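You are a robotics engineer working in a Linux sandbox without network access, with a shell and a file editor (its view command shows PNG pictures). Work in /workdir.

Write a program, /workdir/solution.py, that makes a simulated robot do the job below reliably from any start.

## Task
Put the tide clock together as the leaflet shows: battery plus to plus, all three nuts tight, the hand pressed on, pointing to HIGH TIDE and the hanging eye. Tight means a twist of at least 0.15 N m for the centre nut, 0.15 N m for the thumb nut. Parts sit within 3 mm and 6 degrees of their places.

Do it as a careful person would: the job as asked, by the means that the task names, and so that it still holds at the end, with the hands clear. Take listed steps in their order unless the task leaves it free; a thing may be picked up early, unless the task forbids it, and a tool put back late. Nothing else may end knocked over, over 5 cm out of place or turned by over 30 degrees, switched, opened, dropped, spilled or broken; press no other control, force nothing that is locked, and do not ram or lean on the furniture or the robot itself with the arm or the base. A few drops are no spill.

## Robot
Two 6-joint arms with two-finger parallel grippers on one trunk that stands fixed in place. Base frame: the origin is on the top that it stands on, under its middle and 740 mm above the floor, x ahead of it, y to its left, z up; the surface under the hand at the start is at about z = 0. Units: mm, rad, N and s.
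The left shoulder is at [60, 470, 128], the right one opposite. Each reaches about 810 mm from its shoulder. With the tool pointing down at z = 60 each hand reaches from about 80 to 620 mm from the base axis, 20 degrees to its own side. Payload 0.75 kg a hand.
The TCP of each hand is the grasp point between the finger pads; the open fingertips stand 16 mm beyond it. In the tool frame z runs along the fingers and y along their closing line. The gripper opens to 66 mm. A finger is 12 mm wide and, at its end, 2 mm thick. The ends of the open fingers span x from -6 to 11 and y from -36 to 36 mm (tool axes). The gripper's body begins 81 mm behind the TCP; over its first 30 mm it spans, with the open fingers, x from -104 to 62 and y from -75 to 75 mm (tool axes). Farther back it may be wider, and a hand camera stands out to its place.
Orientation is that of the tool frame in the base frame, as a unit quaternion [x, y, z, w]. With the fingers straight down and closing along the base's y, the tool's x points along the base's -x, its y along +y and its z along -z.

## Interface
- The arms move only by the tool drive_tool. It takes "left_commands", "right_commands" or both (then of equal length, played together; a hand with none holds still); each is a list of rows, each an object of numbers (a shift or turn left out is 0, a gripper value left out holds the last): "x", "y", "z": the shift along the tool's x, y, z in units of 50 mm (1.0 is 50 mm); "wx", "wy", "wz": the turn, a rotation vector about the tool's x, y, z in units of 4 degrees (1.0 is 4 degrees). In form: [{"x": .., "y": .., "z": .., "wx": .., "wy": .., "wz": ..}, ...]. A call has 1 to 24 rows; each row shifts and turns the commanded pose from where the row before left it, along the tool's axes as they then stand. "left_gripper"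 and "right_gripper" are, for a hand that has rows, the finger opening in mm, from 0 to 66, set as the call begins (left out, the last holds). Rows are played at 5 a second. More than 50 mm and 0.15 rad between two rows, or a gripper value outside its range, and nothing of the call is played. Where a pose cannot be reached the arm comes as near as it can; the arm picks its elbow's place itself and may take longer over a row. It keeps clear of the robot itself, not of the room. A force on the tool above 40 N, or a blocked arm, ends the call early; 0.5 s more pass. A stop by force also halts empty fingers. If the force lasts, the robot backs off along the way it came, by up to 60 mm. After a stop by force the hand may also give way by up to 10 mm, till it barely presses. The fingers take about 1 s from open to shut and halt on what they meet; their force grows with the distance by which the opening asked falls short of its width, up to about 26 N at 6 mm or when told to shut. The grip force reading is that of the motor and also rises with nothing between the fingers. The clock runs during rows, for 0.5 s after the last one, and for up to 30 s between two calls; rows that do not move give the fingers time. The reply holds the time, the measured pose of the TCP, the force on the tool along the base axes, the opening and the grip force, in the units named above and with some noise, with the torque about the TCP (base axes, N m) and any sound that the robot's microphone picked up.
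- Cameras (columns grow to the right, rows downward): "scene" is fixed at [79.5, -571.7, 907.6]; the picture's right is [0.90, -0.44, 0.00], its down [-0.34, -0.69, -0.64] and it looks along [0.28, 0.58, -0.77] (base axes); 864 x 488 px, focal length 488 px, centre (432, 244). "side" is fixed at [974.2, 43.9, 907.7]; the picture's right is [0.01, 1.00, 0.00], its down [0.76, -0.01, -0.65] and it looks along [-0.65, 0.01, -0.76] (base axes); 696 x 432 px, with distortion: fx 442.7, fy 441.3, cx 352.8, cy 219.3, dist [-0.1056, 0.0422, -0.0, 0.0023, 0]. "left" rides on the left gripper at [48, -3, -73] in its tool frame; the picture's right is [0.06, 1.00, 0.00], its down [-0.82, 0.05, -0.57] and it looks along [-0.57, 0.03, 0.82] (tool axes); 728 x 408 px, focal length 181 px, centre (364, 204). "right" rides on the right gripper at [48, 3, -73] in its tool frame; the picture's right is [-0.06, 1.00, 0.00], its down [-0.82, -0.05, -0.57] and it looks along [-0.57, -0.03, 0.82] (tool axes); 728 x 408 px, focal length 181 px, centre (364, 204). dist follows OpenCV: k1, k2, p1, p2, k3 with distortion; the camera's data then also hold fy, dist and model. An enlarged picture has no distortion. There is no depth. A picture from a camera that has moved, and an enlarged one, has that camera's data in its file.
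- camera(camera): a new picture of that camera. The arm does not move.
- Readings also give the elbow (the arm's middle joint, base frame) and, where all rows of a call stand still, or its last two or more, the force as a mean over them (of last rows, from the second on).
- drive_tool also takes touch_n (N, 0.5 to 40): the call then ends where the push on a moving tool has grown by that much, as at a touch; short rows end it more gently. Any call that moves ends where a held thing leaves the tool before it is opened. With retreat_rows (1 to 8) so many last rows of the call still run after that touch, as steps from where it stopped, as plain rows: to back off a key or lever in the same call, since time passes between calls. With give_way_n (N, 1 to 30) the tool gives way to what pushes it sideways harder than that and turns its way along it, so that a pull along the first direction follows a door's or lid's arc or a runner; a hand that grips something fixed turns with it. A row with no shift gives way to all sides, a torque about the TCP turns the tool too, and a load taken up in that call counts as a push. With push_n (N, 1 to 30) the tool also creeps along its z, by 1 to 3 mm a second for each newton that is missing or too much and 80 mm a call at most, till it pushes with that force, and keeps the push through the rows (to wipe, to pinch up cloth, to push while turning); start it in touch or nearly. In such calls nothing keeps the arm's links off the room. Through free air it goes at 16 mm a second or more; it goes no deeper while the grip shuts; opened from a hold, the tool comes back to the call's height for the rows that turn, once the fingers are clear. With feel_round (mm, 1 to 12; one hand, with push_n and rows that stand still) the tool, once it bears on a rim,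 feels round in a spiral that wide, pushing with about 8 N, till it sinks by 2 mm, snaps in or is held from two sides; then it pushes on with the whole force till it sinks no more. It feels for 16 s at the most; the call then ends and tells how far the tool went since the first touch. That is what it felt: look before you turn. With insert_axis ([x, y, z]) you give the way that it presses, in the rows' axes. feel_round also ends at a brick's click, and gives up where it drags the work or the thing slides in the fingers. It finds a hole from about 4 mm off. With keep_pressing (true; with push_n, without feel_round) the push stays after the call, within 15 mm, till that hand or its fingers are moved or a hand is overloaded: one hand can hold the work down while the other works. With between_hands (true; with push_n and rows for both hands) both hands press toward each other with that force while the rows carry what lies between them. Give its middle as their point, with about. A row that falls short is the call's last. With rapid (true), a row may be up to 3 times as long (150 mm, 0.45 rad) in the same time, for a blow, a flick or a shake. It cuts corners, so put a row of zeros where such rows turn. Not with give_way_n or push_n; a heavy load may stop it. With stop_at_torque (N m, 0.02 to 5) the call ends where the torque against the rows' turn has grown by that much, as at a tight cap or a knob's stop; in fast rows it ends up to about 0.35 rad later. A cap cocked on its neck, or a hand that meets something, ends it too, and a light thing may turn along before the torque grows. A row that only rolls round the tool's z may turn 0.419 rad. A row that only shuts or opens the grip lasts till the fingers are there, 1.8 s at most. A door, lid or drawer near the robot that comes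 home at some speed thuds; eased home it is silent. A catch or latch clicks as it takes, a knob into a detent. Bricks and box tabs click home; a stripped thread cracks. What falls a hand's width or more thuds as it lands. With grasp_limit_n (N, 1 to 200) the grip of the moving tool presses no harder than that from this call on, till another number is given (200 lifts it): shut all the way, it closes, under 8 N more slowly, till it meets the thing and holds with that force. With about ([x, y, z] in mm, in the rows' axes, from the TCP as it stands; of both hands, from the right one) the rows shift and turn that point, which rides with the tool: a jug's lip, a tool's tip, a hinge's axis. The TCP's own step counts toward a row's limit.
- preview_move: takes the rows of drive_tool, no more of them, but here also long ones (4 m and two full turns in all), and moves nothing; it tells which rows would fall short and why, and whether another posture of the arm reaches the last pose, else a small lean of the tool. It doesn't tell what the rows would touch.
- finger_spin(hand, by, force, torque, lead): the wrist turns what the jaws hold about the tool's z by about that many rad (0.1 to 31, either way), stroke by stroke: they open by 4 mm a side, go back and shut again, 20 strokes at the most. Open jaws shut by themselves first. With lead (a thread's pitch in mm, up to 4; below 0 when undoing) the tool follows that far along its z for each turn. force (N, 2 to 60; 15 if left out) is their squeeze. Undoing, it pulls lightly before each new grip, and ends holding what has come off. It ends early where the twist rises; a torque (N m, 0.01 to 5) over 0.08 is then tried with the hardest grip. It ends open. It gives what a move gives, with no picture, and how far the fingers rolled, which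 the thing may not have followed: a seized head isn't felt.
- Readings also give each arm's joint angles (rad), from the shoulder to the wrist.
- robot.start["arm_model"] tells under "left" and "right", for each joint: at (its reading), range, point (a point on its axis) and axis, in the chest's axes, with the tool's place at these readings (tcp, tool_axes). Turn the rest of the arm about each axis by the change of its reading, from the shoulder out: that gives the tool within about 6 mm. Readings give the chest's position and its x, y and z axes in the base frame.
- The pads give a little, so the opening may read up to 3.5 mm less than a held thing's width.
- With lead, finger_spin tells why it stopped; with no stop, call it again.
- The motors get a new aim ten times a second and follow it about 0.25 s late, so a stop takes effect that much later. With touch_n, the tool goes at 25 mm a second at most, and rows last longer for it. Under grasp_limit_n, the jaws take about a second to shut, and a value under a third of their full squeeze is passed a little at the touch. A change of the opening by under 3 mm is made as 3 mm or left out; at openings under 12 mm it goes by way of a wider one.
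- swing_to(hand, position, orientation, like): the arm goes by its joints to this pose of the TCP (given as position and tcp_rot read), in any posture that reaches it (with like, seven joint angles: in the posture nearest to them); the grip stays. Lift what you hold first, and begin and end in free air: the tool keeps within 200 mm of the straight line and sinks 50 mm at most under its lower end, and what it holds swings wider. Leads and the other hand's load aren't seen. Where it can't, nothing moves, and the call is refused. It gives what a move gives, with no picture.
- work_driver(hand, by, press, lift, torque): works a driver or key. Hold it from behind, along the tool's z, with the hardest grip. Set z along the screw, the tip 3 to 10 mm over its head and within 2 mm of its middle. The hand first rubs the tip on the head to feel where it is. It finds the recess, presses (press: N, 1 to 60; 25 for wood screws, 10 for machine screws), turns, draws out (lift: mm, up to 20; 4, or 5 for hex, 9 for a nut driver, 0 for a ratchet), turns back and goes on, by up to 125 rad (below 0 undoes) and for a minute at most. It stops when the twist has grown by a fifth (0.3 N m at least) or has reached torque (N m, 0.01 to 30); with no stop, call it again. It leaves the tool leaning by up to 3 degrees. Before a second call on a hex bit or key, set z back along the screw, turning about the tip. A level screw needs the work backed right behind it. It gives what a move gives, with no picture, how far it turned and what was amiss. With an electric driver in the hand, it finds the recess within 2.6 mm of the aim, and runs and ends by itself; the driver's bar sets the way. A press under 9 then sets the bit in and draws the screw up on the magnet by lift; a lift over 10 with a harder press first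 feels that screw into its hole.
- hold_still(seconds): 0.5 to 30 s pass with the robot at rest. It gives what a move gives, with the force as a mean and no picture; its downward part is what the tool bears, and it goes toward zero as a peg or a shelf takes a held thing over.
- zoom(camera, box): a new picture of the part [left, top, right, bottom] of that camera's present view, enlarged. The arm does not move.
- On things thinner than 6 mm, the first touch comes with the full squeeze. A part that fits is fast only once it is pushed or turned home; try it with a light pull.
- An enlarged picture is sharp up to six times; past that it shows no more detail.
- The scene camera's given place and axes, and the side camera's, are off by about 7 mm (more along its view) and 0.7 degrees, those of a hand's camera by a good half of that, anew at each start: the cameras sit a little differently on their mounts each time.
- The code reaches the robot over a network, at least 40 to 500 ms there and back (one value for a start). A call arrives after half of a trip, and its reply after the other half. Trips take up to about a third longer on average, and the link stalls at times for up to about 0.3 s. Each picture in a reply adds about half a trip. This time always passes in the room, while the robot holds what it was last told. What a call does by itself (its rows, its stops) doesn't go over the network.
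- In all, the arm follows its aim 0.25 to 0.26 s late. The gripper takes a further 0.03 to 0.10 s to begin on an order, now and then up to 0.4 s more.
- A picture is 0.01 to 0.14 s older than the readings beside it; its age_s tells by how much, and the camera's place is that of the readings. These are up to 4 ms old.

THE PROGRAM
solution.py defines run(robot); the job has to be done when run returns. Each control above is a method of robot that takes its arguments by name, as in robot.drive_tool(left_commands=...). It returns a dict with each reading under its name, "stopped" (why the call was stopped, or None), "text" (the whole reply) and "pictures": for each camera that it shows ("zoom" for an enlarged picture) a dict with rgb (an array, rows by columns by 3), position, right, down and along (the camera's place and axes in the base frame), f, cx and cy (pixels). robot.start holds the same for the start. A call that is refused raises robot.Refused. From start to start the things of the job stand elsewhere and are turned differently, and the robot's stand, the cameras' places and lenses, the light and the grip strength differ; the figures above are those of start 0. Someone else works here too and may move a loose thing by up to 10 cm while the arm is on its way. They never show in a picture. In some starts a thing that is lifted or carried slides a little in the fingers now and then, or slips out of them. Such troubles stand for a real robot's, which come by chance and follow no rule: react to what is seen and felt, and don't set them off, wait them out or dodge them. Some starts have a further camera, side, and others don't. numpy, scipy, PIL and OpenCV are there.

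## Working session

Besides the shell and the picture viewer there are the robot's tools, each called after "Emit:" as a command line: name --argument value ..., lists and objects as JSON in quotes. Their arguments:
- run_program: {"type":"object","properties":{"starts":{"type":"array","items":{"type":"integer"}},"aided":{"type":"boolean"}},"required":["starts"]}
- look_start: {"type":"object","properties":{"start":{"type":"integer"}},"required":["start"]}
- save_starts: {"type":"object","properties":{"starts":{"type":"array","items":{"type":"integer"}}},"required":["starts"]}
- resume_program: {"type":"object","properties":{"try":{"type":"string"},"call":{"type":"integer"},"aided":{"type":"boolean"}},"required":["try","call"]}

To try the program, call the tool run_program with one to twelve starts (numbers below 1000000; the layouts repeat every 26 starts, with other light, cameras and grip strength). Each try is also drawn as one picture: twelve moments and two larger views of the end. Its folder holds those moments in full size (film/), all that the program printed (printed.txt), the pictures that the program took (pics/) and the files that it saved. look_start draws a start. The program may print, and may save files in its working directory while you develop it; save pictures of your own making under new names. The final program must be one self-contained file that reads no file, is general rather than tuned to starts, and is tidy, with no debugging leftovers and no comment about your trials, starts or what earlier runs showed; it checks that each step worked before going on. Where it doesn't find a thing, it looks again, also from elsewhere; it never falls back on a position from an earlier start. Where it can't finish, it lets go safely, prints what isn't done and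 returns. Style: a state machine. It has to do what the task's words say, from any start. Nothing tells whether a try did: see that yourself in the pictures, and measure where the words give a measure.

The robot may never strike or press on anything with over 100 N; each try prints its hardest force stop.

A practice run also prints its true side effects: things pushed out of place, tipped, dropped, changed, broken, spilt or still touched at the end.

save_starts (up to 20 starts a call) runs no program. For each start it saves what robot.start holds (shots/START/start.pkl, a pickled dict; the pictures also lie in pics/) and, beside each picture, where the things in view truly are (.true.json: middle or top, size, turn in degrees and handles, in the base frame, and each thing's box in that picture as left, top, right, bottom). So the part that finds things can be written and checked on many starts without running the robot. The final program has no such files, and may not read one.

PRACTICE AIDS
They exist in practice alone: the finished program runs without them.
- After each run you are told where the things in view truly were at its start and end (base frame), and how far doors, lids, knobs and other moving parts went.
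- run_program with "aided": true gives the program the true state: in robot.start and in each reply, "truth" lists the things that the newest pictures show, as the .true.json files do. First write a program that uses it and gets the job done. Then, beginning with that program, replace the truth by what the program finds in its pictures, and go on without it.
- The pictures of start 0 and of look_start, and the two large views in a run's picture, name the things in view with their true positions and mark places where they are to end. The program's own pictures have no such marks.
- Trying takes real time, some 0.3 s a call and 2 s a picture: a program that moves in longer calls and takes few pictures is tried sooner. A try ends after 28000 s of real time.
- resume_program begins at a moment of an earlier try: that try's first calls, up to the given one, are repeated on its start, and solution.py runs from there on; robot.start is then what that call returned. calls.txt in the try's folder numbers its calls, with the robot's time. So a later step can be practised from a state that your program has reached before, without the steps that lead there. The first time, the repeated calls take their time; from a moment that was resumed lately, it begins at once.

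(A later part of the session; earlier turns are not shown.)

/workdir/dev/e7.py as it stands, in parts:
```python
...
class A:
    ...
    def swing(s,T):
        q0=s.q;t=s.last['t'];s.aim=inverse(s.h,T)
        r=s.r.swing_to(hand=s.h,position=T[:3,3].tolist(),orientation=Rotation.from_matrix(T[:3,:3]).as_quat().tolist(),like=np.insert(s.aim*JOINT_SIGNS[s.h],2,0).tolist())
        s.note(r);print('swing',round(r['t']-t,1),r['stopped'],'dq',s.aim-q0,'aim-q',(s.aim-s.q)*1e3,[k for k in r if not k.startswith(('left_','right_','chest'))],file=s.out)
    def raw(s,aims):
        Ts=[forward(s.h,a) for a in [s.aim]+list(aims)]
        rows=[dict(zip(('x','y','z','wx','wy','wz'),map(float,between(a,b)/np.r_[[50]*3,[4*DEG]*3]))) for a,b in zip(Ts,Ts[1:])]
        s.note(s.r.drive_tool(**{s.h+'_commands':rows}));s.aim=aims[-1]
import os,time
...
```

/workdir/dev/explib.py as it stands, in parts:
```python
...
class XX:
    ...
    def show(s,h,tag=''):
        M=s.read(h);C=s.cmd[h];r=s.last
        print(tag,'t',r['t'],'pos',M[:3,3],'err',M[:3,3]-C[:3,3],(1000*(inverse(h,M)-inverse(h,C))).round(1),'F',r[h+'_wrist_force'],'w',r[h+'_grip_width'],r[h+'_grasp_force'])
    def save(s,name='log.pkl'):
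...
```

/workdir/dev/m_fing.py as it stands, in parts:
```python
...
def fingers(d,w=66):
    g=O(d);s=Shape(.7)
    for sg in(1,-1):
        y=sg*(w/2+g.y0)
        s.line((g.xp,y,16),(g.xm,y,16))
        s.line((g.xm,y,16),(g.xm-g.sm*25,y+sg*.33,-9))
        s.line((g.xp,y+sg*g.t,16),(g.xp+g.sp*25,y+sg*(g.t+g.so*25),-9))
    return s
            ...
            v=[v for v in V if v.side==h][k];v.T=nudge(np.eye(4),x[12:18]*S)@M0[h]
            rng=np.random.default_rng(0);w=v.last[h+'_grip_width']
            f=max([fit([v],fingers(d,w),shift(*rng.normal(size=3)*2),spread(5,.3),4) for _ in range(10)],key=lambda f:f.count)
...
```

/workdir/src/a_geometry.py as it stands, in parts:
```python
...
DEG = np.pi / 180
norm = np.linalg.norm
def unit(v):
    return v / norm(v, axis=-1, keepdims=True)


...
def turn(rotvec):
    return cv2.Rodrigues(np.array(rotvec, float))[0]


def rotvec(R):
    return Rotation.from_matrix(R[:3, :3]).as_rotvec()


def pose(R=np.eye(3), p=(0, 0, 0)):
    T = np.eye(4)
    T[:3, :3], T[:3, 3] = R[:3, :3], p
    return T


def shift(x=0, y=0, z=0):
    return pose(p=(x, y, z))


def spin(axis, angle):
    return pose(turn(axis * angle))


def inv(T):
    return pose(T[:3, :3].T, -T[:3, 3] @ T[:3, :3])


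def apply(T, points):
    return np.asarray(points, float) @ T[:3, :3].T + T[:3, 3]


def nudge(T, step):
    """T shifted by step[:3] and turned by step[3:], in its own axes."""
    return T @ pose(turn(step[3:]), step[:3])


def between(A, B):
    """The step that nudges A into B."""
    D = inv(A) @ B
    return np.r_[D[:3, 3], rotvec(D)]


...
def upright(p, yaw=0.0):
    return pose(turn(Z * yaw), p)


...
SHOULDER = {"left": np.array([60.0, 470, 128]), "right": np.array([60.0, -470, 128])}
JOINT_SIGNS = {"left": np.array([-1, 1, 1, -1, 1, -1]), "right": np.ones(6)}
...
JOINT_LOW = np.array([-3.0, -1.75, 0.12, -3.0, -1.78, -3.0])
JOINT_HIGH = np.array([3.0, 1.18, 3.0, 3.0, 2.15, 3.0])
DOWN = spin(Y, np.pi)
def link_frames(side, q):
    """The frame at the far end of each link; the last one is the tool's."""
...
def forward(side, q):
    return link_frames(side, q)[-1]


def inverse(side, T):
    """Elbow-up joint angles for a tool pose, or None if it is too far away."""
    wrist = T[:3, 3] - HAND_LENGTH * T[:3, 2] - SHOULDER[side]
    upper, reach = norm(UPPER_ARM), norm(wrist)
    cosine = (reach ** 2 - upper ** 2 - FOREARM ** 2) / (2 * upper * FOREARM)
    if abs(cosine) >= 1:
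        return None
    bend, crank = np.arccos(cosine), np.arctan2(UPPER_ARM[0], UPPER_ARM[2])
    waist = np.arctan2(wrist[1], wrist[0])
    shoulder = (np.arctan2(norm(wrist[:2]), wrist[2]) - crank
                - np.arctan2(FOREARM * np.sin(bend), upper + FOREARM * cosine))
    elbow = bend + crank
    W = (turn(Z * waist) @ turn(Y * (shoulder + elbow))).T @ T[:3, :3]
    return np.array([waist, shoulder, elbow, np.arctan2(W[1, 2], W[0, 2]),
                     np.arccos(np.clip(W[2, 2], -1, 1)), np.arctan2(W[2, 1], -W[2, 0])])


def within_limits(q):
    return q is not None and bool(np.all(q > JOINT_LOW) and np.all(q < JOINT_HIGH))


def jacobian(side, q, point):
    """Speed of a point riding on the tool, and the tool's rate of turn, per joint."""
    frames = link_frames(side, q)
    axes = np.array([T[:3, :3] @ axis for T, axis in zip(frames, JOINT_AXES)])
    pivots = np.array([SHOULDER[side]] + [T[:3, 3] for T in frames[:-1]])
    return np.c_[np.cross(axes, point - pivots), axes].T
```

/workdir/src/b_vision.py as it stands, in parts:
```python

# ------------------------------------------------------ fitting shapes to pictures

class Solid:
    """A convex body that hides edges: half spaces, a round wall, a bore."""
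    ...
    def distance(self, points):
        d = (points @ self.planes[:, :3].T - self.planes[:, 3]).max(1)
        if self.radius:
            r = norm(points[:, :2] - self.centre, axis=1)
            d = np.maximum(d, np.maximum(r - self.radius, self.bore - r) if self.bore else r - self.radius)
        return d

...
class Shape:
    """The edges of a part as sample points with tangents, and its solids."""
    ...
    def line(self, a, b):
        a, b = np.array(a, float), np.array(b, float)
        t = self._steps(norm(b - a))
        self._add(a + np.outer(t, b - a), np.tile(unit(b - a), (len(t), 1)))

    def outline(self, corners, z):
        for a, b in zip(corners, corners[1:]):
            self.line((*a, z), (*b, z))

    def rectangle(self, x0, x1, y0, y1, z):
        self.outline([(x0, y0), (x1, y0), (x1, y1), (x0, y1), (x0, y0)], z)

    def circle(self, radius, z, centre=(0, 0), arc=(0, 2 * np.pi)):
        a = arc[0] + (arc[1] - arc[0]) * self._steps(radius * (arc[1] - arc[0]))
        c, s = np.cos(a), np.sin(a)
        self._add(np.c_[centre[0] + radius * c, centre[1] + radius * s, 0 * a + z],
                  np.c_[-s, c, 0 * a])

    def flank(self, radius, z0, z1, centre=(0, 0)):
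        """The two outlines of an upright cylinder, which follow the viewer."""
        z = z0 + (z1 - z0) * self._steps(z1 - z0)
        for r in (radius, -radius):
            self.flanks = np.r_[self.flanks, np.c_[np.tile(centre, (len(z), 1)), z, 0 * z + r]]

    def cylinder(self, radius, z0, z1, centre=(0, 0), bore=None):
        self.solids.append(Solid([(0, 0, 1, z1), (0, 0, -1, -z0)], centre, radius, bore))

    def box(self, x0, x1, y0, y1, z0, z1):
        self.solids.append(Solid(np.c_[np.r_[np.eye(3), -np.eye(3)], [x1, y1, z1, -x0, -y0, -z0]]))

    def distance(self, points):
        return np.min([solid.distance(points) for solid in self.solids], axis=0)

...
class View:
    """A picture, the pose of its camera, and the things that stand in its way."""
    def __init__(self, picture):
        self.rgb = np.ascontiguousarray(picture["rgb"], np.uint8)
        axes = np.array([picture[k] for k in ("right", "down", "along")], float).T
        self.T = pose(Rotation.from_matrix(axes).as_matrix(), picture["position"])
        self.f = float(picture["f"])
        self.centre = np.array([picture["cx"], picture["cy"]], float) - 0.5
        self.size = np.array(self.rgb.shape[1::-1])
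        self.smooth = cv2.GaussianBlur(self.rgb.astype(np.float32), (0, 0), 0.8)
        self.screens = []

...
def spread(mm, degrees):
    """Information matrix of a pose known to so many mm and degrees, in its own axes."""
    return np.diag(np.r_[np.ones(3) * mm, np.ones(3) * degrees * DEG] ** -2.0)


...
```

```bash
cd /workdir
cat > src/c_shapes.py <<'E'


# ------------------------------------------------------------------ shapes
# Each part's origin is under its middle (or its spindle); x points to the
# hanging eye once it is mounted. The battery's z runs to its plus end.

STUD_Y, STUD_TOP, POST_TOP, BACK_TOP = 69.0, 70.0, 48.0, 18.0


def back_shape():
    s = Shape(3)
    s.circle(80, BACK_TOP)
    s.cylinder(80, 0, BACK_TOP)
    s.spacing = 1.5
    s.circle(11, 7, (89, 0), (-2, 2))
    s.cylinder(11, 0, 7, (89, 0))
    for half in (22.4, 25.4):
        for z in (BACK_TOP, 23):
            s.rectangle(9 - half, 9 + half, -half, half, z)
    s.box(-35, -23, -25.4, 25.4, 0, 22)
    for way in (1, -1):
        wall, clip, contact = (sorted(way * np.array(span)) for span in ((22.4, 25.4), (15, 21), (25.4, 28.6)))
        s.box(9 + wall[0], 9 + wall[1], -25.4, 25.4, 0, 23)
        s.box(-16.4, 34.4, *wall, 0, 23)
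        post = (0, way * STUD_Y)
        s.drum(6, BACK_TOP, POST_TOP, post)
        s.flank(2.9, POST_TOP, STUD_TOP - 2, post)
        s.cylinder(2.9, 0, STUD_TOP - 1, post)
        s.circle(1.95, STUD_TOP, post)
        for z in (BACK_TOP, 22):
            s.line((-29 + way * 6, -14, z), (-29 + way * 6, 14, z))
        for x in (-39.3, -21.8):
            s.box(x, x + 3.1, *clip, 0, 29.2)
            for y in clip:
                s.line((x, y, 29.2), (x + 3.1, y, 29.2))
        for z in (BACK_TOP, 29.2):
            s.line((-39.3, clip[0], z), (-39.3, clip[1], z))
        s.box(-35, -23, *contact, 0, 30.8)
        for y, z in ((28.6, BACK_TOP), (28.6, 30.8), (25.4, 22)):
            s.line((-35, way * y, z), (-23, way * y, z))
    return s


def battery_shape(r=7, l=25, band=11.4):
    s = Shape(1)
    s.drum(r, -l, l)
    s.circle(r, band)
    return s


def movement_shape(a=22, h=18, r1=4, h1=37, r2=2.8, h2=42, r3=1.6, h3=50):
    s = Shape(1.5)
    s.box(9 - a, 9 + a, -a, a, 0, h)
    for z in (0, h):
        s.rectangle(9 - a, 9 + a, -a, a, z)
    for x in (9 - a, 9 + a):
        for y in (-a, a):
            s.line((x, y, 0), (x, y, h))
    s.spacing = 0.8
    s.circle(r1, h)
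    for radius, z0, z1 in ((r1, h, h1), (r2, h1 + 1.5, h2), (r3, h2, h3 - 1)):
        s.flank(radius, z0, z1)
        s.cylinder(radius, 0, z1)
    s.circle(r2, h2)
    return s


def dial_shape(R=49, r1=46, r2=32, t=2, rh=10, h=11, rb=4.3, t0=32.5, t1=45.7, tw=6.6):
    s = Shape(3)
    for radius in (R, r1, r2):
        s.circle(radius, t)
    s.cylinder(R, 0, t)
    s.spacing = 0.8
    s.drum(rh, t, h)
    s.circle(rb, h)
    s.outline([(t1, tw), (t0, 0), (t1, -tw), (t1, tw)], t)
    return s


def nut_shape(R, h, rb, Rk):
    s = Shape(0.8)
    s.circle(R, h)
    s.circle(rb, h)
    s.flank(Rk, 0, h)
    s.cylinder(R, 0, h, bore=rb)
    s.spacing = 1.6
    s.circle(R, 0)
    return s


def hand_shape(R=7, h=9.8, t=1.6, w0=3.7, w1=0.6, w2=3.7, w3=5, L=40, B=16):
    s = Shape(0.8)
    s.circle(R, h)
    s.flank(R, t, h)
    s.cylinder(R, 0, h)
    s.box(-B, L, -0.5, 0.5, 0, t)
    s.line((-B, -w3, t), (-B, w3, t))
    for way in (1, -1):
        s.circle(R, 0, arc=sorted((way * 0.6, way * 2.6)))
        s.line((7, way * w0, t), (L, way * w1, t))
        s.line((-7, way * w2, t), (-B, way * w3, t))
    return s


def rim_shape(ri=51, ro=54, rl=55, h=38, hl=37, z0=0, re=10, he=38, hb=30, rb=3.4, w=8.5):
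    s = Shape(3)
    for radius, z in ((ri, h), (ri, z0), (ro, z0)):
        s.circle(radius, z)
    s.cylinder(ro, z0, h, bore=ri)
    s.cylinder(rl, hl - 1, hl, bore=ri)
    for way in (1, -1):
        angle, ear = way * np.pi / 2, (0, way * STUD_Y)
        s.spacing = 3
        s.circle(rl, hl, arc=(angle + 0.2, angle + np.pi - 0.2))
        s.spacing = 1
        s.circle(rb, he, ear)
        s.cylinder(re, hb, he, ear, rb)
        s.box(-w, w, *sorted((way * 52, way * 64)), hb, he)
        for z in (hb, he):
            s.circle(re, z, ear, (angle - 2.1, angle + 2.1))
            for x in (-w, w):
                s.line((x, way * 55, z), (x, way * 62, z))
    return s


def finger_shape(opening):
    """Both fingers in the tool's frame: wedges that widen from their tips."""
    s = Shape(0.7)
    for way in (1, -1):
        y = opening / 2
        s.line((8.55, way * y, 16), (-1.7, way * y, 16))
        s.line((-1.7, way * y, 16), (-6.47, way * (y + 0.33), -9))
        s.line((8.55, way * (y + 1), 16), (13.7, way * (y + 11.5), -9))
        s.solids.append(Solid([(0, 0, 1, 16), (0, -way, 0, -y), (0, way, 0.42, y + 7.7),
                               (1, 0, 0.21, 11.9), (-1, 0, 0.19, 4.7)]))
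        s.box(-15, 40, *sorted((way * (y + 1), way * (y + 35))), -90, -52)
    s.box(-104, 20, -75, 75, -120, -70)
    return s


def leaflet_shape():
    """The leaning sheet and the room behind it, from the middle of its lower edge."""
    s = Shape(8)
    s.solids.append(Solid([(-0.866, 0, 0.5, 0), (1, 0, 0, 175), (0, 1, 0, 210), (0, -1, 0, 210), (0, 0, 1, 265)]))
    return s


def stand_shape():
    """The robot's pole and the feet of its arms."""
    s = Shape(8)
    s.cylinder(24, 0, 1000)
    s.cylinder(46, 0, 55)
    for shoulder in SHOULDER.values():
        s.cylinder(105, 0, 15, shoulder[:2])
        s.cylinder(65, 0, 170, shoulder[:2])
    return s


def gripper_points(opening):
    """Points on the gripper's hull in the tool's frame, and the room each should keep."""
    points = [(x, way * (opening / 2 + y), 16 - up)
              for up in (0, 4, 8, 14, 20, 28, 36, 46, 58, 72, 86) for way in (1, -1)
              for x in np.linspace(-6 - 0.15 * up, 9 + 0.21 * up + max(up - 58, 0) / 2, 4)
              for y in np.linspace(0, 2 + 0.42 * up, 2 + up // 25)]
    points += [(x, y, z) for x in np.linspace(-104, 62, 7) for y in np.linspace(-75, 75, 7)
               for z in (-81, -140) if z == -81 or abs(y) == 75 or x in (-104, 62)]
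    points = np.array(points)
    return points, np.minimum(0.1 * (16 - points[:, 2]), 10)
E
python3 - <<'E'
s=open('/workdir/src/b_vision.py').read()
s=s.replace('''    def box(self, x0''','''    def drum(self, radius, z0, z1, centre=(0, 0)):
        """A cylinder with all its edges."""
        self.cylinder(radius, z0, z1, centre)
        self.flank(radius, z0, z1, centre)
        for z in (z0, z1):
            self.circle(radius, z, centre)

    def box(self, x0''')
open('/workdir/src/b_vision.py','w').write(s)
E
cat > src/e_arm.py <<'E'


# -------------------------------------------------------------------- arms

CAMERA_MOUNT = {"left": pose(turn([-0.48981, -0.46165, 1.4598]), [47.6, -2.85, -73]),
                "right": pose(turn([-0.46949, -0.49722, 1.57475]), [47.6, 2.85, -73])}
CAMERA_F, CAMERA_SIZE = 181.0, np.array([728, 408])
ERROR_SIZES = np.r_[10, 3, 2, 0.005, 0.012, 0.012,       # the arm's foot
                    0.008, 0.04, 0.04, 0.04,             # zeros of the elbow and wrist joints
                    5, 5, 5, 0.006, 0.006, 0.006]        # the camera on its mount
ROW_NAMES, ROW_UNITS = ("x", "y", "z", "wx", "wy", "wz"), np.repeat([50, 4 * DEG], 3)
OPEN = 66


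class Trouble(Exception):
    """A step did not work out; the state machine decides how to go on."""


def pointing_down(p, yaw=0.0, lean=0.0):
    """A tool pose; the camera looks along `yaw`, and `lean` raises the fingers that way."""
    return upright(p, yaw) @ DOWN @ spin(Y, -lean)


class Arm:
    """One arm with its camera. Poses are true ones: the readings, corrected by calibration."""

    def __init__(self, robot, side, obstacles):
        self.robot, self.side, self.obstacles = robot, side, obstacles
        self.held, self.adrift = None, True
        self.set_errors(np.zeros(len(ERROR_SIZES)))
        self.note(robot.start)
        self.aim = self.q
        self.home = pointing_down(SHOULDER[side] + (260, 0, 110))

    # ---- where it is

    def set_errors(self, errors):
        foot = shift(*SHOULDER[self.side])
        self.errors = errors
        self.base = nudge(foot, errors[:6]) @ inv(foot)
        self.zeros = np.r_[0, 0, errors[6:10]]
        self.mount = nudge(np.eye(4), errors[10:]) @ CAMERA_MOUNT[self.side]

    def tool_at(self, q):
        return self.base @ forward(self.side, q + self.zeros)

    @property
    def tool(self):
        return self.tool_at(self.q)

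    def joints_for(self, T):
        q = inverse(self.side, inv(self.base) @ T)
        return q - self.zeros if q is not None and within_limits(q - self.zeros) else None

    def note(self, reply):
        """Take the readings; the tool's pose sharpens the coarser joint angles."""
        def read(name):
            return np.array(reply[f"{self.side}_{name}"], float)

        q = np.delete(read("joint angles"), 2) * JOINT_SIGNS[self.side]
        T = forward(self.side, q)
        weights = np.repeat([0.04, 2.5], 3)
        miss = np.r_[read("position") - T[:3, 3],
                     rotvec(Rotation.from_quat(read("tcp_rot")).as_matrix() @ T[:3, :3].T)]
        J = jacobian(self.side, q, T[:3, 3]) * weights[:, None]
        self.q = q + np.linalg.solve(J.T @ J + np.eye(6), J.T @ (miss * weights))
        self.opening, self.force = float(read("grip_width")), read("wrist_force")

    def call(self, control, **arguments):
        try:
            reply = getattr(self.robot, control)(**arguments)
        except self.robot.Refused as refusal:
            raise Trouble(f"{control} was refused: {refusal}")
        if f"{self.side}_position" in reply:
            self.note(reply)
        return reply

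    # ---- keeping clear

    def clearance(self, T, opening, ignore=(), load=None):
        """The least room in mm around the gripper, the forearm and the load."""
        q = self.joints_for(T)
        if q is None:
            return -np.inf
        points, room = gripper_points(round(opening))
        elbow, wrist = (F[:3, 3] for F in link_frames(self.side, q)[1:3])
        points = np.r_[apply(T, points), np.linspace(elbow, wrist, 9)]
        room = np.r_[room, np.full(9, 45)]
        if load is not None:
            points, room = np.r_[points, apply(T, load)], np.r_[room, np.zeros(len(load))]
        least = (points[:, 2] - room).min()
        for thing in self.obstacles:
            if thing.T is not None and thing not in ignore:
                near = norm(points - thing.T[:3, 3], axis=1) < thing.extent + room + 40
                if near.any():
                    gaps = thing.shape.distance(apply(inv(thing.T), points[near]))
                    least = min(least, (gaps - room[near]).min())
        return least

    def steps(self, a, b, mm, angle):
        """Joint positions from a to b, so close that no step exceeds mm or angle."""
        count = 1
        while True:
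            path = np.linspace(a, b, count + 1)
            poses = [forward(self.side, q) for q in path]
            moves = np.array([between(A, B) for A, B in zip(poses, poses[1:])])
            excess = max(norm(moves[:, :3], axis=1).max() / mm, norm(moves[:, 3:], axis=1).max() / angle,
                         np.abs(b - a).max() / count / (2 * angle))
            if excess <= 1:
                return list(path[1:])
            count = max(count + 1, int(count * excess))

    def route(self, T):
        """Waypoints to T that keep clear of everything: straight, over the top, or round."""
        load = apply(self.held.in_hand, self.held.shape.points[::6]) if self.held else None

        def room(q):
            return self.clearance(self.tool_at(q), self.opening, load=load)

        def raised(P, height):
            inward = unit((SHOULDER[self.side] - P[:3, 3]) * [1, 1, 0])
            tries = (self.joints_for(shift(*(pull * inward + max(height - P[2, 3], 0) * Z)) @ P)
                     for pull in (0, 25, 60, 120))
            return next((q for q in tries if q is not None), None)

        goal = self.joints_for(T)
        if goal is None:
            raise Trouble(f"the {self.side} arm can't reach {T[:3, 3].round()}")
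        here = np.clip(self.q, JOINT_LOW + 1e-3, JOINT_HIGH - 1e-3)
        needed = min(22, room(here) - 2, room(goal) - 2)
        ends = [[], *([raised(self.tool, z), raised(T, z)] for z in (140, 220))]
        routes = ends + [[a, via, b] for a, b in ends[1:]
                         for via in (np.r_[a[:5], b[5]], np.r_[b[:5], a[5]], self.joints_for(self.home))
                         if a is not None and b is not None]
        for vias in routes:
            stops = [here, *(q for q in vias if q is not None), goal]
            if all(room(q) > needed for a, b in zip(stops, stops[1:]) for q in self.steps(a, b, 25, 0.25)):
                return stops[1:]
        raise Trouble(f"the {self.side} arm has no free way to {T[:3, 3].round()}")

    # ---- moving

    def drive(self, aims, opening=None, **options):
        """Command these joint positions, one per row. Returns why it stopped, if it did."""
        poses = [forward(self.side, q) for q in (self.aim, *aims)]
        rows = [dict(zip(ROW_NAMES, (between(A, B) / ROW_UNITS).tolist())) for A, B in zip(poses, poses[1:])]
        if opening is not None:
            options[f"{self.side}_gripper"] = float(opening)
        for first in range(0, len(rows), 24):
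            reply = self.call("drive_tool", **{f"{self.side}_commands": rows[first:first + 24]}, **options)
            stopped = reply["stopped"] or ("out of reach" if "out of reach" in reply["text"] else None)
            if stopped or "push_n" in options:
                self.aim, self.adrift = self.q, True
                return stopped
        self.aim = aims[-1]

    def swing(self, q):
        """A move by the joints, after which the commanded pose is known for sure."""
        T = forward(self.side, q)
        reply = self.call("swing_to", hand=self.side, position=T[:3, 3].tolist(),
                          orientation=Rotation.from_matrix(T[:3, :3]).as_quat().tolist(),
                          like=np.insert(q * JOINT_SIGNS[self.side], 2, 0).tolist())
        self.aim, self.adrift = (self.q, True) if reply["stopped"] else (q, False)
        return reply["stopped"]

    def travel(self, T, rest=2):
        """Go through free air to T and rest there for so many rows."""
        stops = [self.q, *self.route(T)]
        path = [q for a, b in zip(stops, stops[1:]) for q in self.steps(a, b, 42, 0.13)]
        stopped = self.swing(path[0]) if self.adrift else None
        stopped = stopped or self.drive(self.steps(self.aim, path[0], 42, 0.13) + path[1:] + path[-1:] * rest)
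        if stopped:
            raise Trouble(f"the {self.side} arm was stopped: {stopped}")

    def straight(self, a, b, mm):
        """Joint positions that take the tool in a straight line from a to b."""
        A = forward(self.side, a)
        move = between(A, forward(self.side, b))
        count = int(max(norm(move[:3]) / mm, norm(move[3:]) / 0.1)) + 1
        path = [inverse(self.side, nudge(A, move * i / count)) for i in range(1, count)]
        return [q for q in path if q is not None] + [b]

    def glide(self, T, mm=8, rest=2, **options):
        """A straight move to T that allows for how far the arm now trails its command."""
        goal = self.joints_for(T)
        if goal is None:
            raise Trouble(f"the {self.side} arm can't reach {T[:3, 3].round()}")
        aim = self.aim + goal - self.q
        return self.drive(self.straight(self.aim, aim, mm) + [aim] * rest, **options)

    def grip(self, opening, rows=3):
        self.drive([self.aim] * rows, opening)

    # ---- looking

    def picture(self, box):
        low = np.clip(np.round(box[:2]), 0, CAMERA_SIZE - 40)
        high = np.clip(np.round(box[2:]), low + 40, CAMERA_SIZE)
        reply = self.call("zoom", camera=self.side, box=[int(edge) for edge in (*low, *high)])
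        view = View(reply["pictures"]["zoom"])
        view.q = inverse(self.side, view.T @ inv(CAMERA_MOUNT[self.side]))
        view.tool = self.tool_at(self.q if view.q is None else view.q)
        view.T = view.tool @ self.mount
        view.screens = [(finger_shape(self.opening), view.tool, 1.0 if self.errors.any() else 8.0)]
        return view

    def look(self, points, margin):
        """An enlarged picture of these points and so many mm around them."""
        c = apply(inv(self.tool @ self.mount), np.atleast_2d(points))
        depth = np.maximum(c[:, 2:], 30)
        low = (CAMERA_F * (c[:, :2] - margin) / depth).min(0)
        high = (CAMERA_F * (c[:, :2] + margin) / depth).max(0)
        middle, half = (low + high + CAMERA_SIZE) / 2, np.maximum((high - low) / 2, CAMERA_SIZE / 12)
        return self.picture(np.r_[middle - half, middle + half])

    def vantage(self, point, distance, yaw, lean=0.0, aside=0.0):
        """The tool pose from which the camera sees a point clear of the fingers."""
        T = pointing_down(0 * Z, yaw, lean)
        return shift(*(point - apply(T, self.mount[:3, 3] + distance * unit(np.array([-0.22, aside, 1]))))) @ T
E
sed -i 's/^def gripper_points/@lru_cache\ndef gripper_points/' src/c_shapes.py; sed -i '1i from functools import lru_cache\n' src/a_geometry.py
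```

```text
(no output)
```

```bash
cd /workdir && cat > src/f_calib.py <<'E'


# ------------------------------------------------------------- calibration

class Sighting:
    """A shape's pose in the camera's frame, with weights for a least-squares fit."""

    def __init__(self, view, found):
        self.q, self.T = view.q, inv(view.T) @ found.T
        doubt = np.linalg.inv(found.information + spread(100, 100)) + np.linalg.inv(spread(0.12, 0.05))
        self.weights = np.linalg.cholesky(np.linalg.inv(doubt)).T

    def misses(self, camera, T):
        return self.weights @ between(T, camera @ self.T)


def calibrate(arm, fingers, sightings, back, freedom):
    """Fit the arm's errors so that all its pictures agree on where the back is."""
    def moved(x):
        return back @ upright((freedom * x[0], freedom * x[1], 0), freedom * x[2] / 200)

    def misses(x):
        arm.set_errors(x[3:] * ERROR_SIZES)
        T = moved(x)
        return np.concatenate([x, fingers.misses(arm.mount, np.eye(4)),
                               *(s.misses(arm.tool_at(s.q) @ arm.mount, T) for s in sightings)])

    x = least_squares(misses, np.r_[0, 0, 0, arm.errors / ERROR_SIZES], loss="soft_l1", f_scale=2,
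                      max_nfev=15, ftol=1e-4).x
    misfit = np.abs(misses(x)[len(x) + 6:]).reshape(-1, 6).max(1)
    return moved(x), misfit


def calibration_poses(arm, point):
    """Free poses that look at the point, each as unlike the ones before as can be."""
    draws = np.random.default_rng(0).uniform([190, -np.pi, -0.15, -0.25], [330, np.pi, 0.7, 0.25], (400, 4))
    poses = [T for T in (arm.vantage(point, *draw) for draw in draws)
             if (q := arm.joints_for(T)) is not None and 0.45 < q[4] < 1.85 and abs(q[3]) < 1.2
             and T[2, 3] > 125 and arm.clearance(T, OPEN) > 35]
    joints = np.array([arm.joints_for(T) for T in poses]).reshape(-1, 6) * [3, 1.5, 1.5, 1, 1, 0.5]
    gaps = 10 - norm(joints - np.median(joints, axis=0), axis=1)
    for _ in poses:
        best = gaps.argmax()
        gaps = np.minimum(gaps, norm(joints - joints[best], axis=1))
        yield poses[best]
E
cat > dev/e8.py <<'E'
import pickle,time,os
np.set_printoptions(precision=2,suppress=True,linewidth=200);cv2.setNumThreads(1)
class Thing:
    def __init__(s,shape,T,extent): s.shape,s.T,s.extent=shape,T,extent
def pack(v,tag,side): return dict(tag=tag,side=side,png=cv2.imencode('.png',v.rgb)[1],q=v.q,f=v.f,centre=v.centre)
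class R:
    def __init__(s,r): s.r=r;s.start=r.start;s.Refused=r.Refused;s.truth={};s.eat(r.start)
    def eat(s,r):
        for t in r.get('truth') or []:
            n=t['name']
            if n=='thumb nut':
                n=([k for k in s.truth if k.startswith(n) and norm(np.array(s.truth[k]['centre'])-t['centre'])<8]+[n+str(len(s.truth))])[0]
            s.truth[n]=t
    def __getattr__(s,n):
        def f(**k):
            r=getattr(s.r,n)(**k);s.eat(r);return r
        return f
def run(robot):
    out=open('out.txt','w',1);robot=R(robot);data=[];t0=time.time()
    obst=[Thing(stand_shape(),np.eye(4),2000)]
    arms={h:Arm(robot,h,obst) for h in SHOULDER}
    def best(a,p,ds,yaws,leans=(0,.2,.4,.6),aside=0):
        for d in ds:
            for lean in leans:
                for yaw in yaws:
                    T=a.vantage(np.array(p,float),d,yaw,lean,aside);q=a.joints_for(T)
                    if q is not None and q[4]<2.0 and a.clearance(T,66)>25: return T
    for h in ('right','left'):
        a=arms[h];a.travel(shift(z=90)@a.home)
        for y,xs in (((420,(130,320,510)),(120,(510,320,130))) if h=='left' else ((-220,(510,320,130)),)):
            for x in xs:
                T=best(a,(x,y,0),(400,),(0,np.pi,.5,-.5,1,-1))
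                if T is None: print('novantage',x,y,file=out);continue
                a.travel(T,3);data.append(pack(a.picture(np.array([182,0,546,204])),'survey',h))
        a.travel(shift(z=90)@a.home);a.travel(a.home)
    t=robot.truth['tide clock leaflet'];obst.append(Thing(leaflet_shape(),upright([*t['centre'][:2],0],(t['yaw']+90)*DEG)@shift(-85),450))
    t=robot.truth['tide clock back'];B=upright([*t['centre'][:2],0],(t['yaw']+90)*DEG)@shift(-8.5);sh=back_shape();obst.append(Thing(sh,B,110))
    rng=np.random.default_rng(0)
    for h in SHOULDER:
        a=arms[h];v=a.look(apply(a.tool,[(3,-40,8),(3,40,8)]),14);v.screens=[];data.append(pack(v,'fingers',h))
        f=max([fit([v],finger_shape(66),v.tool@shift(*rng.normal(size=3)*4),spread(8,.4),5) for _ in range(20)],key=lambda f:f.count);print('fingers',f.share,between(v.tool,f.T),file=out)
        fg=Sighting(v,f);S=[]
        for i,T in zip(range(9),calibration_poses(a,B[:3,3]+25*Z)):
            a.travel(T,4);v=a.look(B[:3,3]+25*Z,115 if i<3 else 100);data.append(pack(v,'back',h))
            for Rr in (0,8,24):
                f=max([fit([v],sh,shift(dx,dy)@B,spread(15,4),6) for dx in range(-Rr,Rr+1,8) for dy in range(-Rr,Rr+1,8)],key=lambda f:f.count)
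                f=max([fit([v],sh,nudge(f.T,rng.normal(size=6)*[1.5,1.5,1.5,.02,.02,.01]),spread(50,20),3) for _ in range(3)]+[f],key=lambda f:f.count)
                if f.share>.8:break
            if f.share>.75 and f.count>200: S.append(Sighting(v,f));_,mis=calibrate(a,fg,S,B,1e-3)
            print(h,i,Rr,round(f.share,2),f.count,between(B,f.T)*[1,1,1,57,57,57],file=out)
        print(mis,a.errors/ERROR_SIZES,round(time.time()-t0),round(time.process_time()),file=out)
        for n,t in list(robot.truth.items()):
            if any(k in n for k in('back','board','leaflet','piano')) or (t['centre'][1]>60)!=(h=='left'): continue
            p=np.array(t['centre']);rad=np.arctan2(*(p-SHOULDER[h])[1::-1]);r=max(t['size'])/2
            for k,aside in enumerate((-.28,.28)):
                T=best(a,p,(150+r,200+r,260+r),rad+np.array([0,.6,-.6,1.2,-1.2]),aside=aside)
                if T is None: print('novantage',n,file=out);continue
                try: a.travel(T,4)
                except Trouble as e: print(n,e,file=out);continue
                data.append(pack(a.look(p,r+12),n,h));data[-1]['truth']=robot.truth[n]
        a.travel(a.home)
    pickle.dump((data,robot.truth,{h:arms[h].errors for h in arms}),open('data.pkl','wb'));print(round(time.time()-t0),round(time.process_time()))
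E
cat src/*.py dev/e8.py > solution.py
```

```text
(no output)
```

Emit:
run_program --starts '[26]' --aided true

```text
start 26: the program crashed; ended at 157 s after 80 calls; force stops 0; side effects: none; picture: runs/011_start26/film.png
truly, at the start (base frame, mm): tide clock back middle [344.0, 102.0, 35.0], turned -88.0 degrees; clock movement middle [254.0, 509.0, 30.0], turned -166.0 degrees; tide dial middle [385.0, 340.0, 26.0], turned -90.0 degrees; porthole rim middle [360.0, -149.0, 27.0], turned -180.0 degrees; battery middle [348.0, 264.0, 15.0], turned 18.0 degrees; centre nut middle [357.0, -56.0, 14.0], turned 81.0 degrees; clock hand middle [527.0, 487.0, 6.0], turned -89.0 degrees; thumb nut middle [182.0, -159.0, 7.0], turned -150.0 degrees; thumb nut middle [198.0, -306.0, 15.0], turned 95.0 degrees; movement board middle [335.0, 360.0, 10.0], turned -90.0 degrees; porthole board middle [323.0, -188.0, 4.0], turned -93.0 degrees; tide clock leaflet middle [593.0, 115.0, 133.0], turned -86.0 degrees
truly, at the end (base frame, mm): tide clock back middle [344.0, 102.0, 35.0], turned -88.0 degrees; clock movement middle [254.0, 509.0, 30.0], turned -166.0 degrees; tide dial middle [385.0, 340.0, 26.0], turned -90.0 degrees; porthole rim middle [360.0, -149.0, 27.0], turned -180.0 degrees; battery middle [348.0, 264.0, 15.0], turned 18.0 degrees; centre nut middle [357.0, -56.0, 14.0], turned 81.0 degrees; clock hand middle [527.0, 487.0, 6.0], turned -89.0 degrees; thumb nut middle [182.0, -159.0, 7.0], turned -150.0 degrees; thumb nut middle [198.0, -306.0, 15.0], turned 95.0 degrees; tide clock leaflet middle [593.0, 115.0, 133.0], turned -86.0 degrees; porthole board middle [323.0, -188.0, 4.0], turned -93.0 degrees; movement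 board middle [335.0, 360.0, 10.0], turned -90.0 degrees
truly, parts that move: radio tuning knob turns from 0 (shut) to 270 (open) degrees: 0 at the start, 0 to 0 on the way, 0 at the end
Traceback (most recent call last):
  File "solution.py", line 837, in run
    a.travel(T,4);v=a.look(B[:3,3]+25*Z,115 if i<3 else 100);data.append(pack(v,'back',h))
    ~~~~~~~~^^^^^
  File "solution.py", line 697, in travel
    stops = [self.q, *self.route(T)]
                      ~~~~~~~~~~^^^
  File "solution.py", line 657, in route
    raise Trouble(f"the {self.side} arm can't reach {T[:3, 3].round()}")
<run_path>.Trouble: the right arm can't reach [288.  97. 159.]
```

```bash
cd /workdir; cat $(ls -d runs/* | tail -1)/out.txt | sed 's/  */ /g'
```

```text
fingers 0.9925925925925926 [-4.75 -1.88 5.14 0. 0. -0. ]
left 0 0 0.91 772 [-2.08 -4.68 -3.07 -0.38 1.47 -0.44]
left 1 0 0.83 725 [-3.06 1.72 -4.14 0.59 0.22 -0.25]
left 2 0 0.85 698 [ 0.06 0.57 -1.18 -0.05 0.39 0.12]
left 3 0 0.9 724 [ 0.03 0.19 0.47 -0.08 -0.14 -0.03]
left 4 0 0.92 782 [ 0.35 0.91 -0.01 0.29 0.16 0.08]
left 5 0 0.92 782 [ 0.18 -0.05 0.7 0.11 0.01 -0.05]
left 6 0 0.89 773 [0.1 0.26 0.54 0.18 0.08 0.06]
left 7 0 0.93 786 [ 0.28 0.09 -0.2 -0.15 -0.04 0. ]
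left 8 0 0.94 780 [ 0.02 -0.17 0.03 -0.02 -0.08 -0.06]
[1.25 3.54 3. 1.36 1.16 2.34 2.93 1.36 0.83] [-0.23 -0.04 -0.18 1.49 -0.59 -0.49 0.49 0.31 -0.29 -0.35 0.98 0.36 -1.01 -0.51 -0.86 -0.03] 81 5
fingers 1.0 [-0.98 1.13 -0.5 0. -0. -0. ]
right 0 8 0.89 764 [ -2.43 -10.8 -1.3 -1.45 1.53 1.19]
right 1 0 0.91 760 [ 1.65 -1.48 -0.48 -0.23 0.1 -0.42]
right 2 0 0.89 753 [-0.7 -0.39 0.22 0.06 0.2 -0.08]
right 3 0 0.91 761 [-0.1 1.37 0.29 0.2 0.08 -0.23]
```

```bash
cd /workdir && sed -i 's/and abs(q\[3\]) < 1.2$/and abs(q[3]) < 1.2 and q[2] > 0.7/' src/f_calib.py && sed -i "s/for k in('back','board','leaflet','piano'))/for k in('back','board','leaflet')) or not any(k in n for k in('nut','clock','dial','rim','battery'))/" dev/e8.py && cat src/*.py dev/e8.py > solution.py
```

```text
(no output)
```

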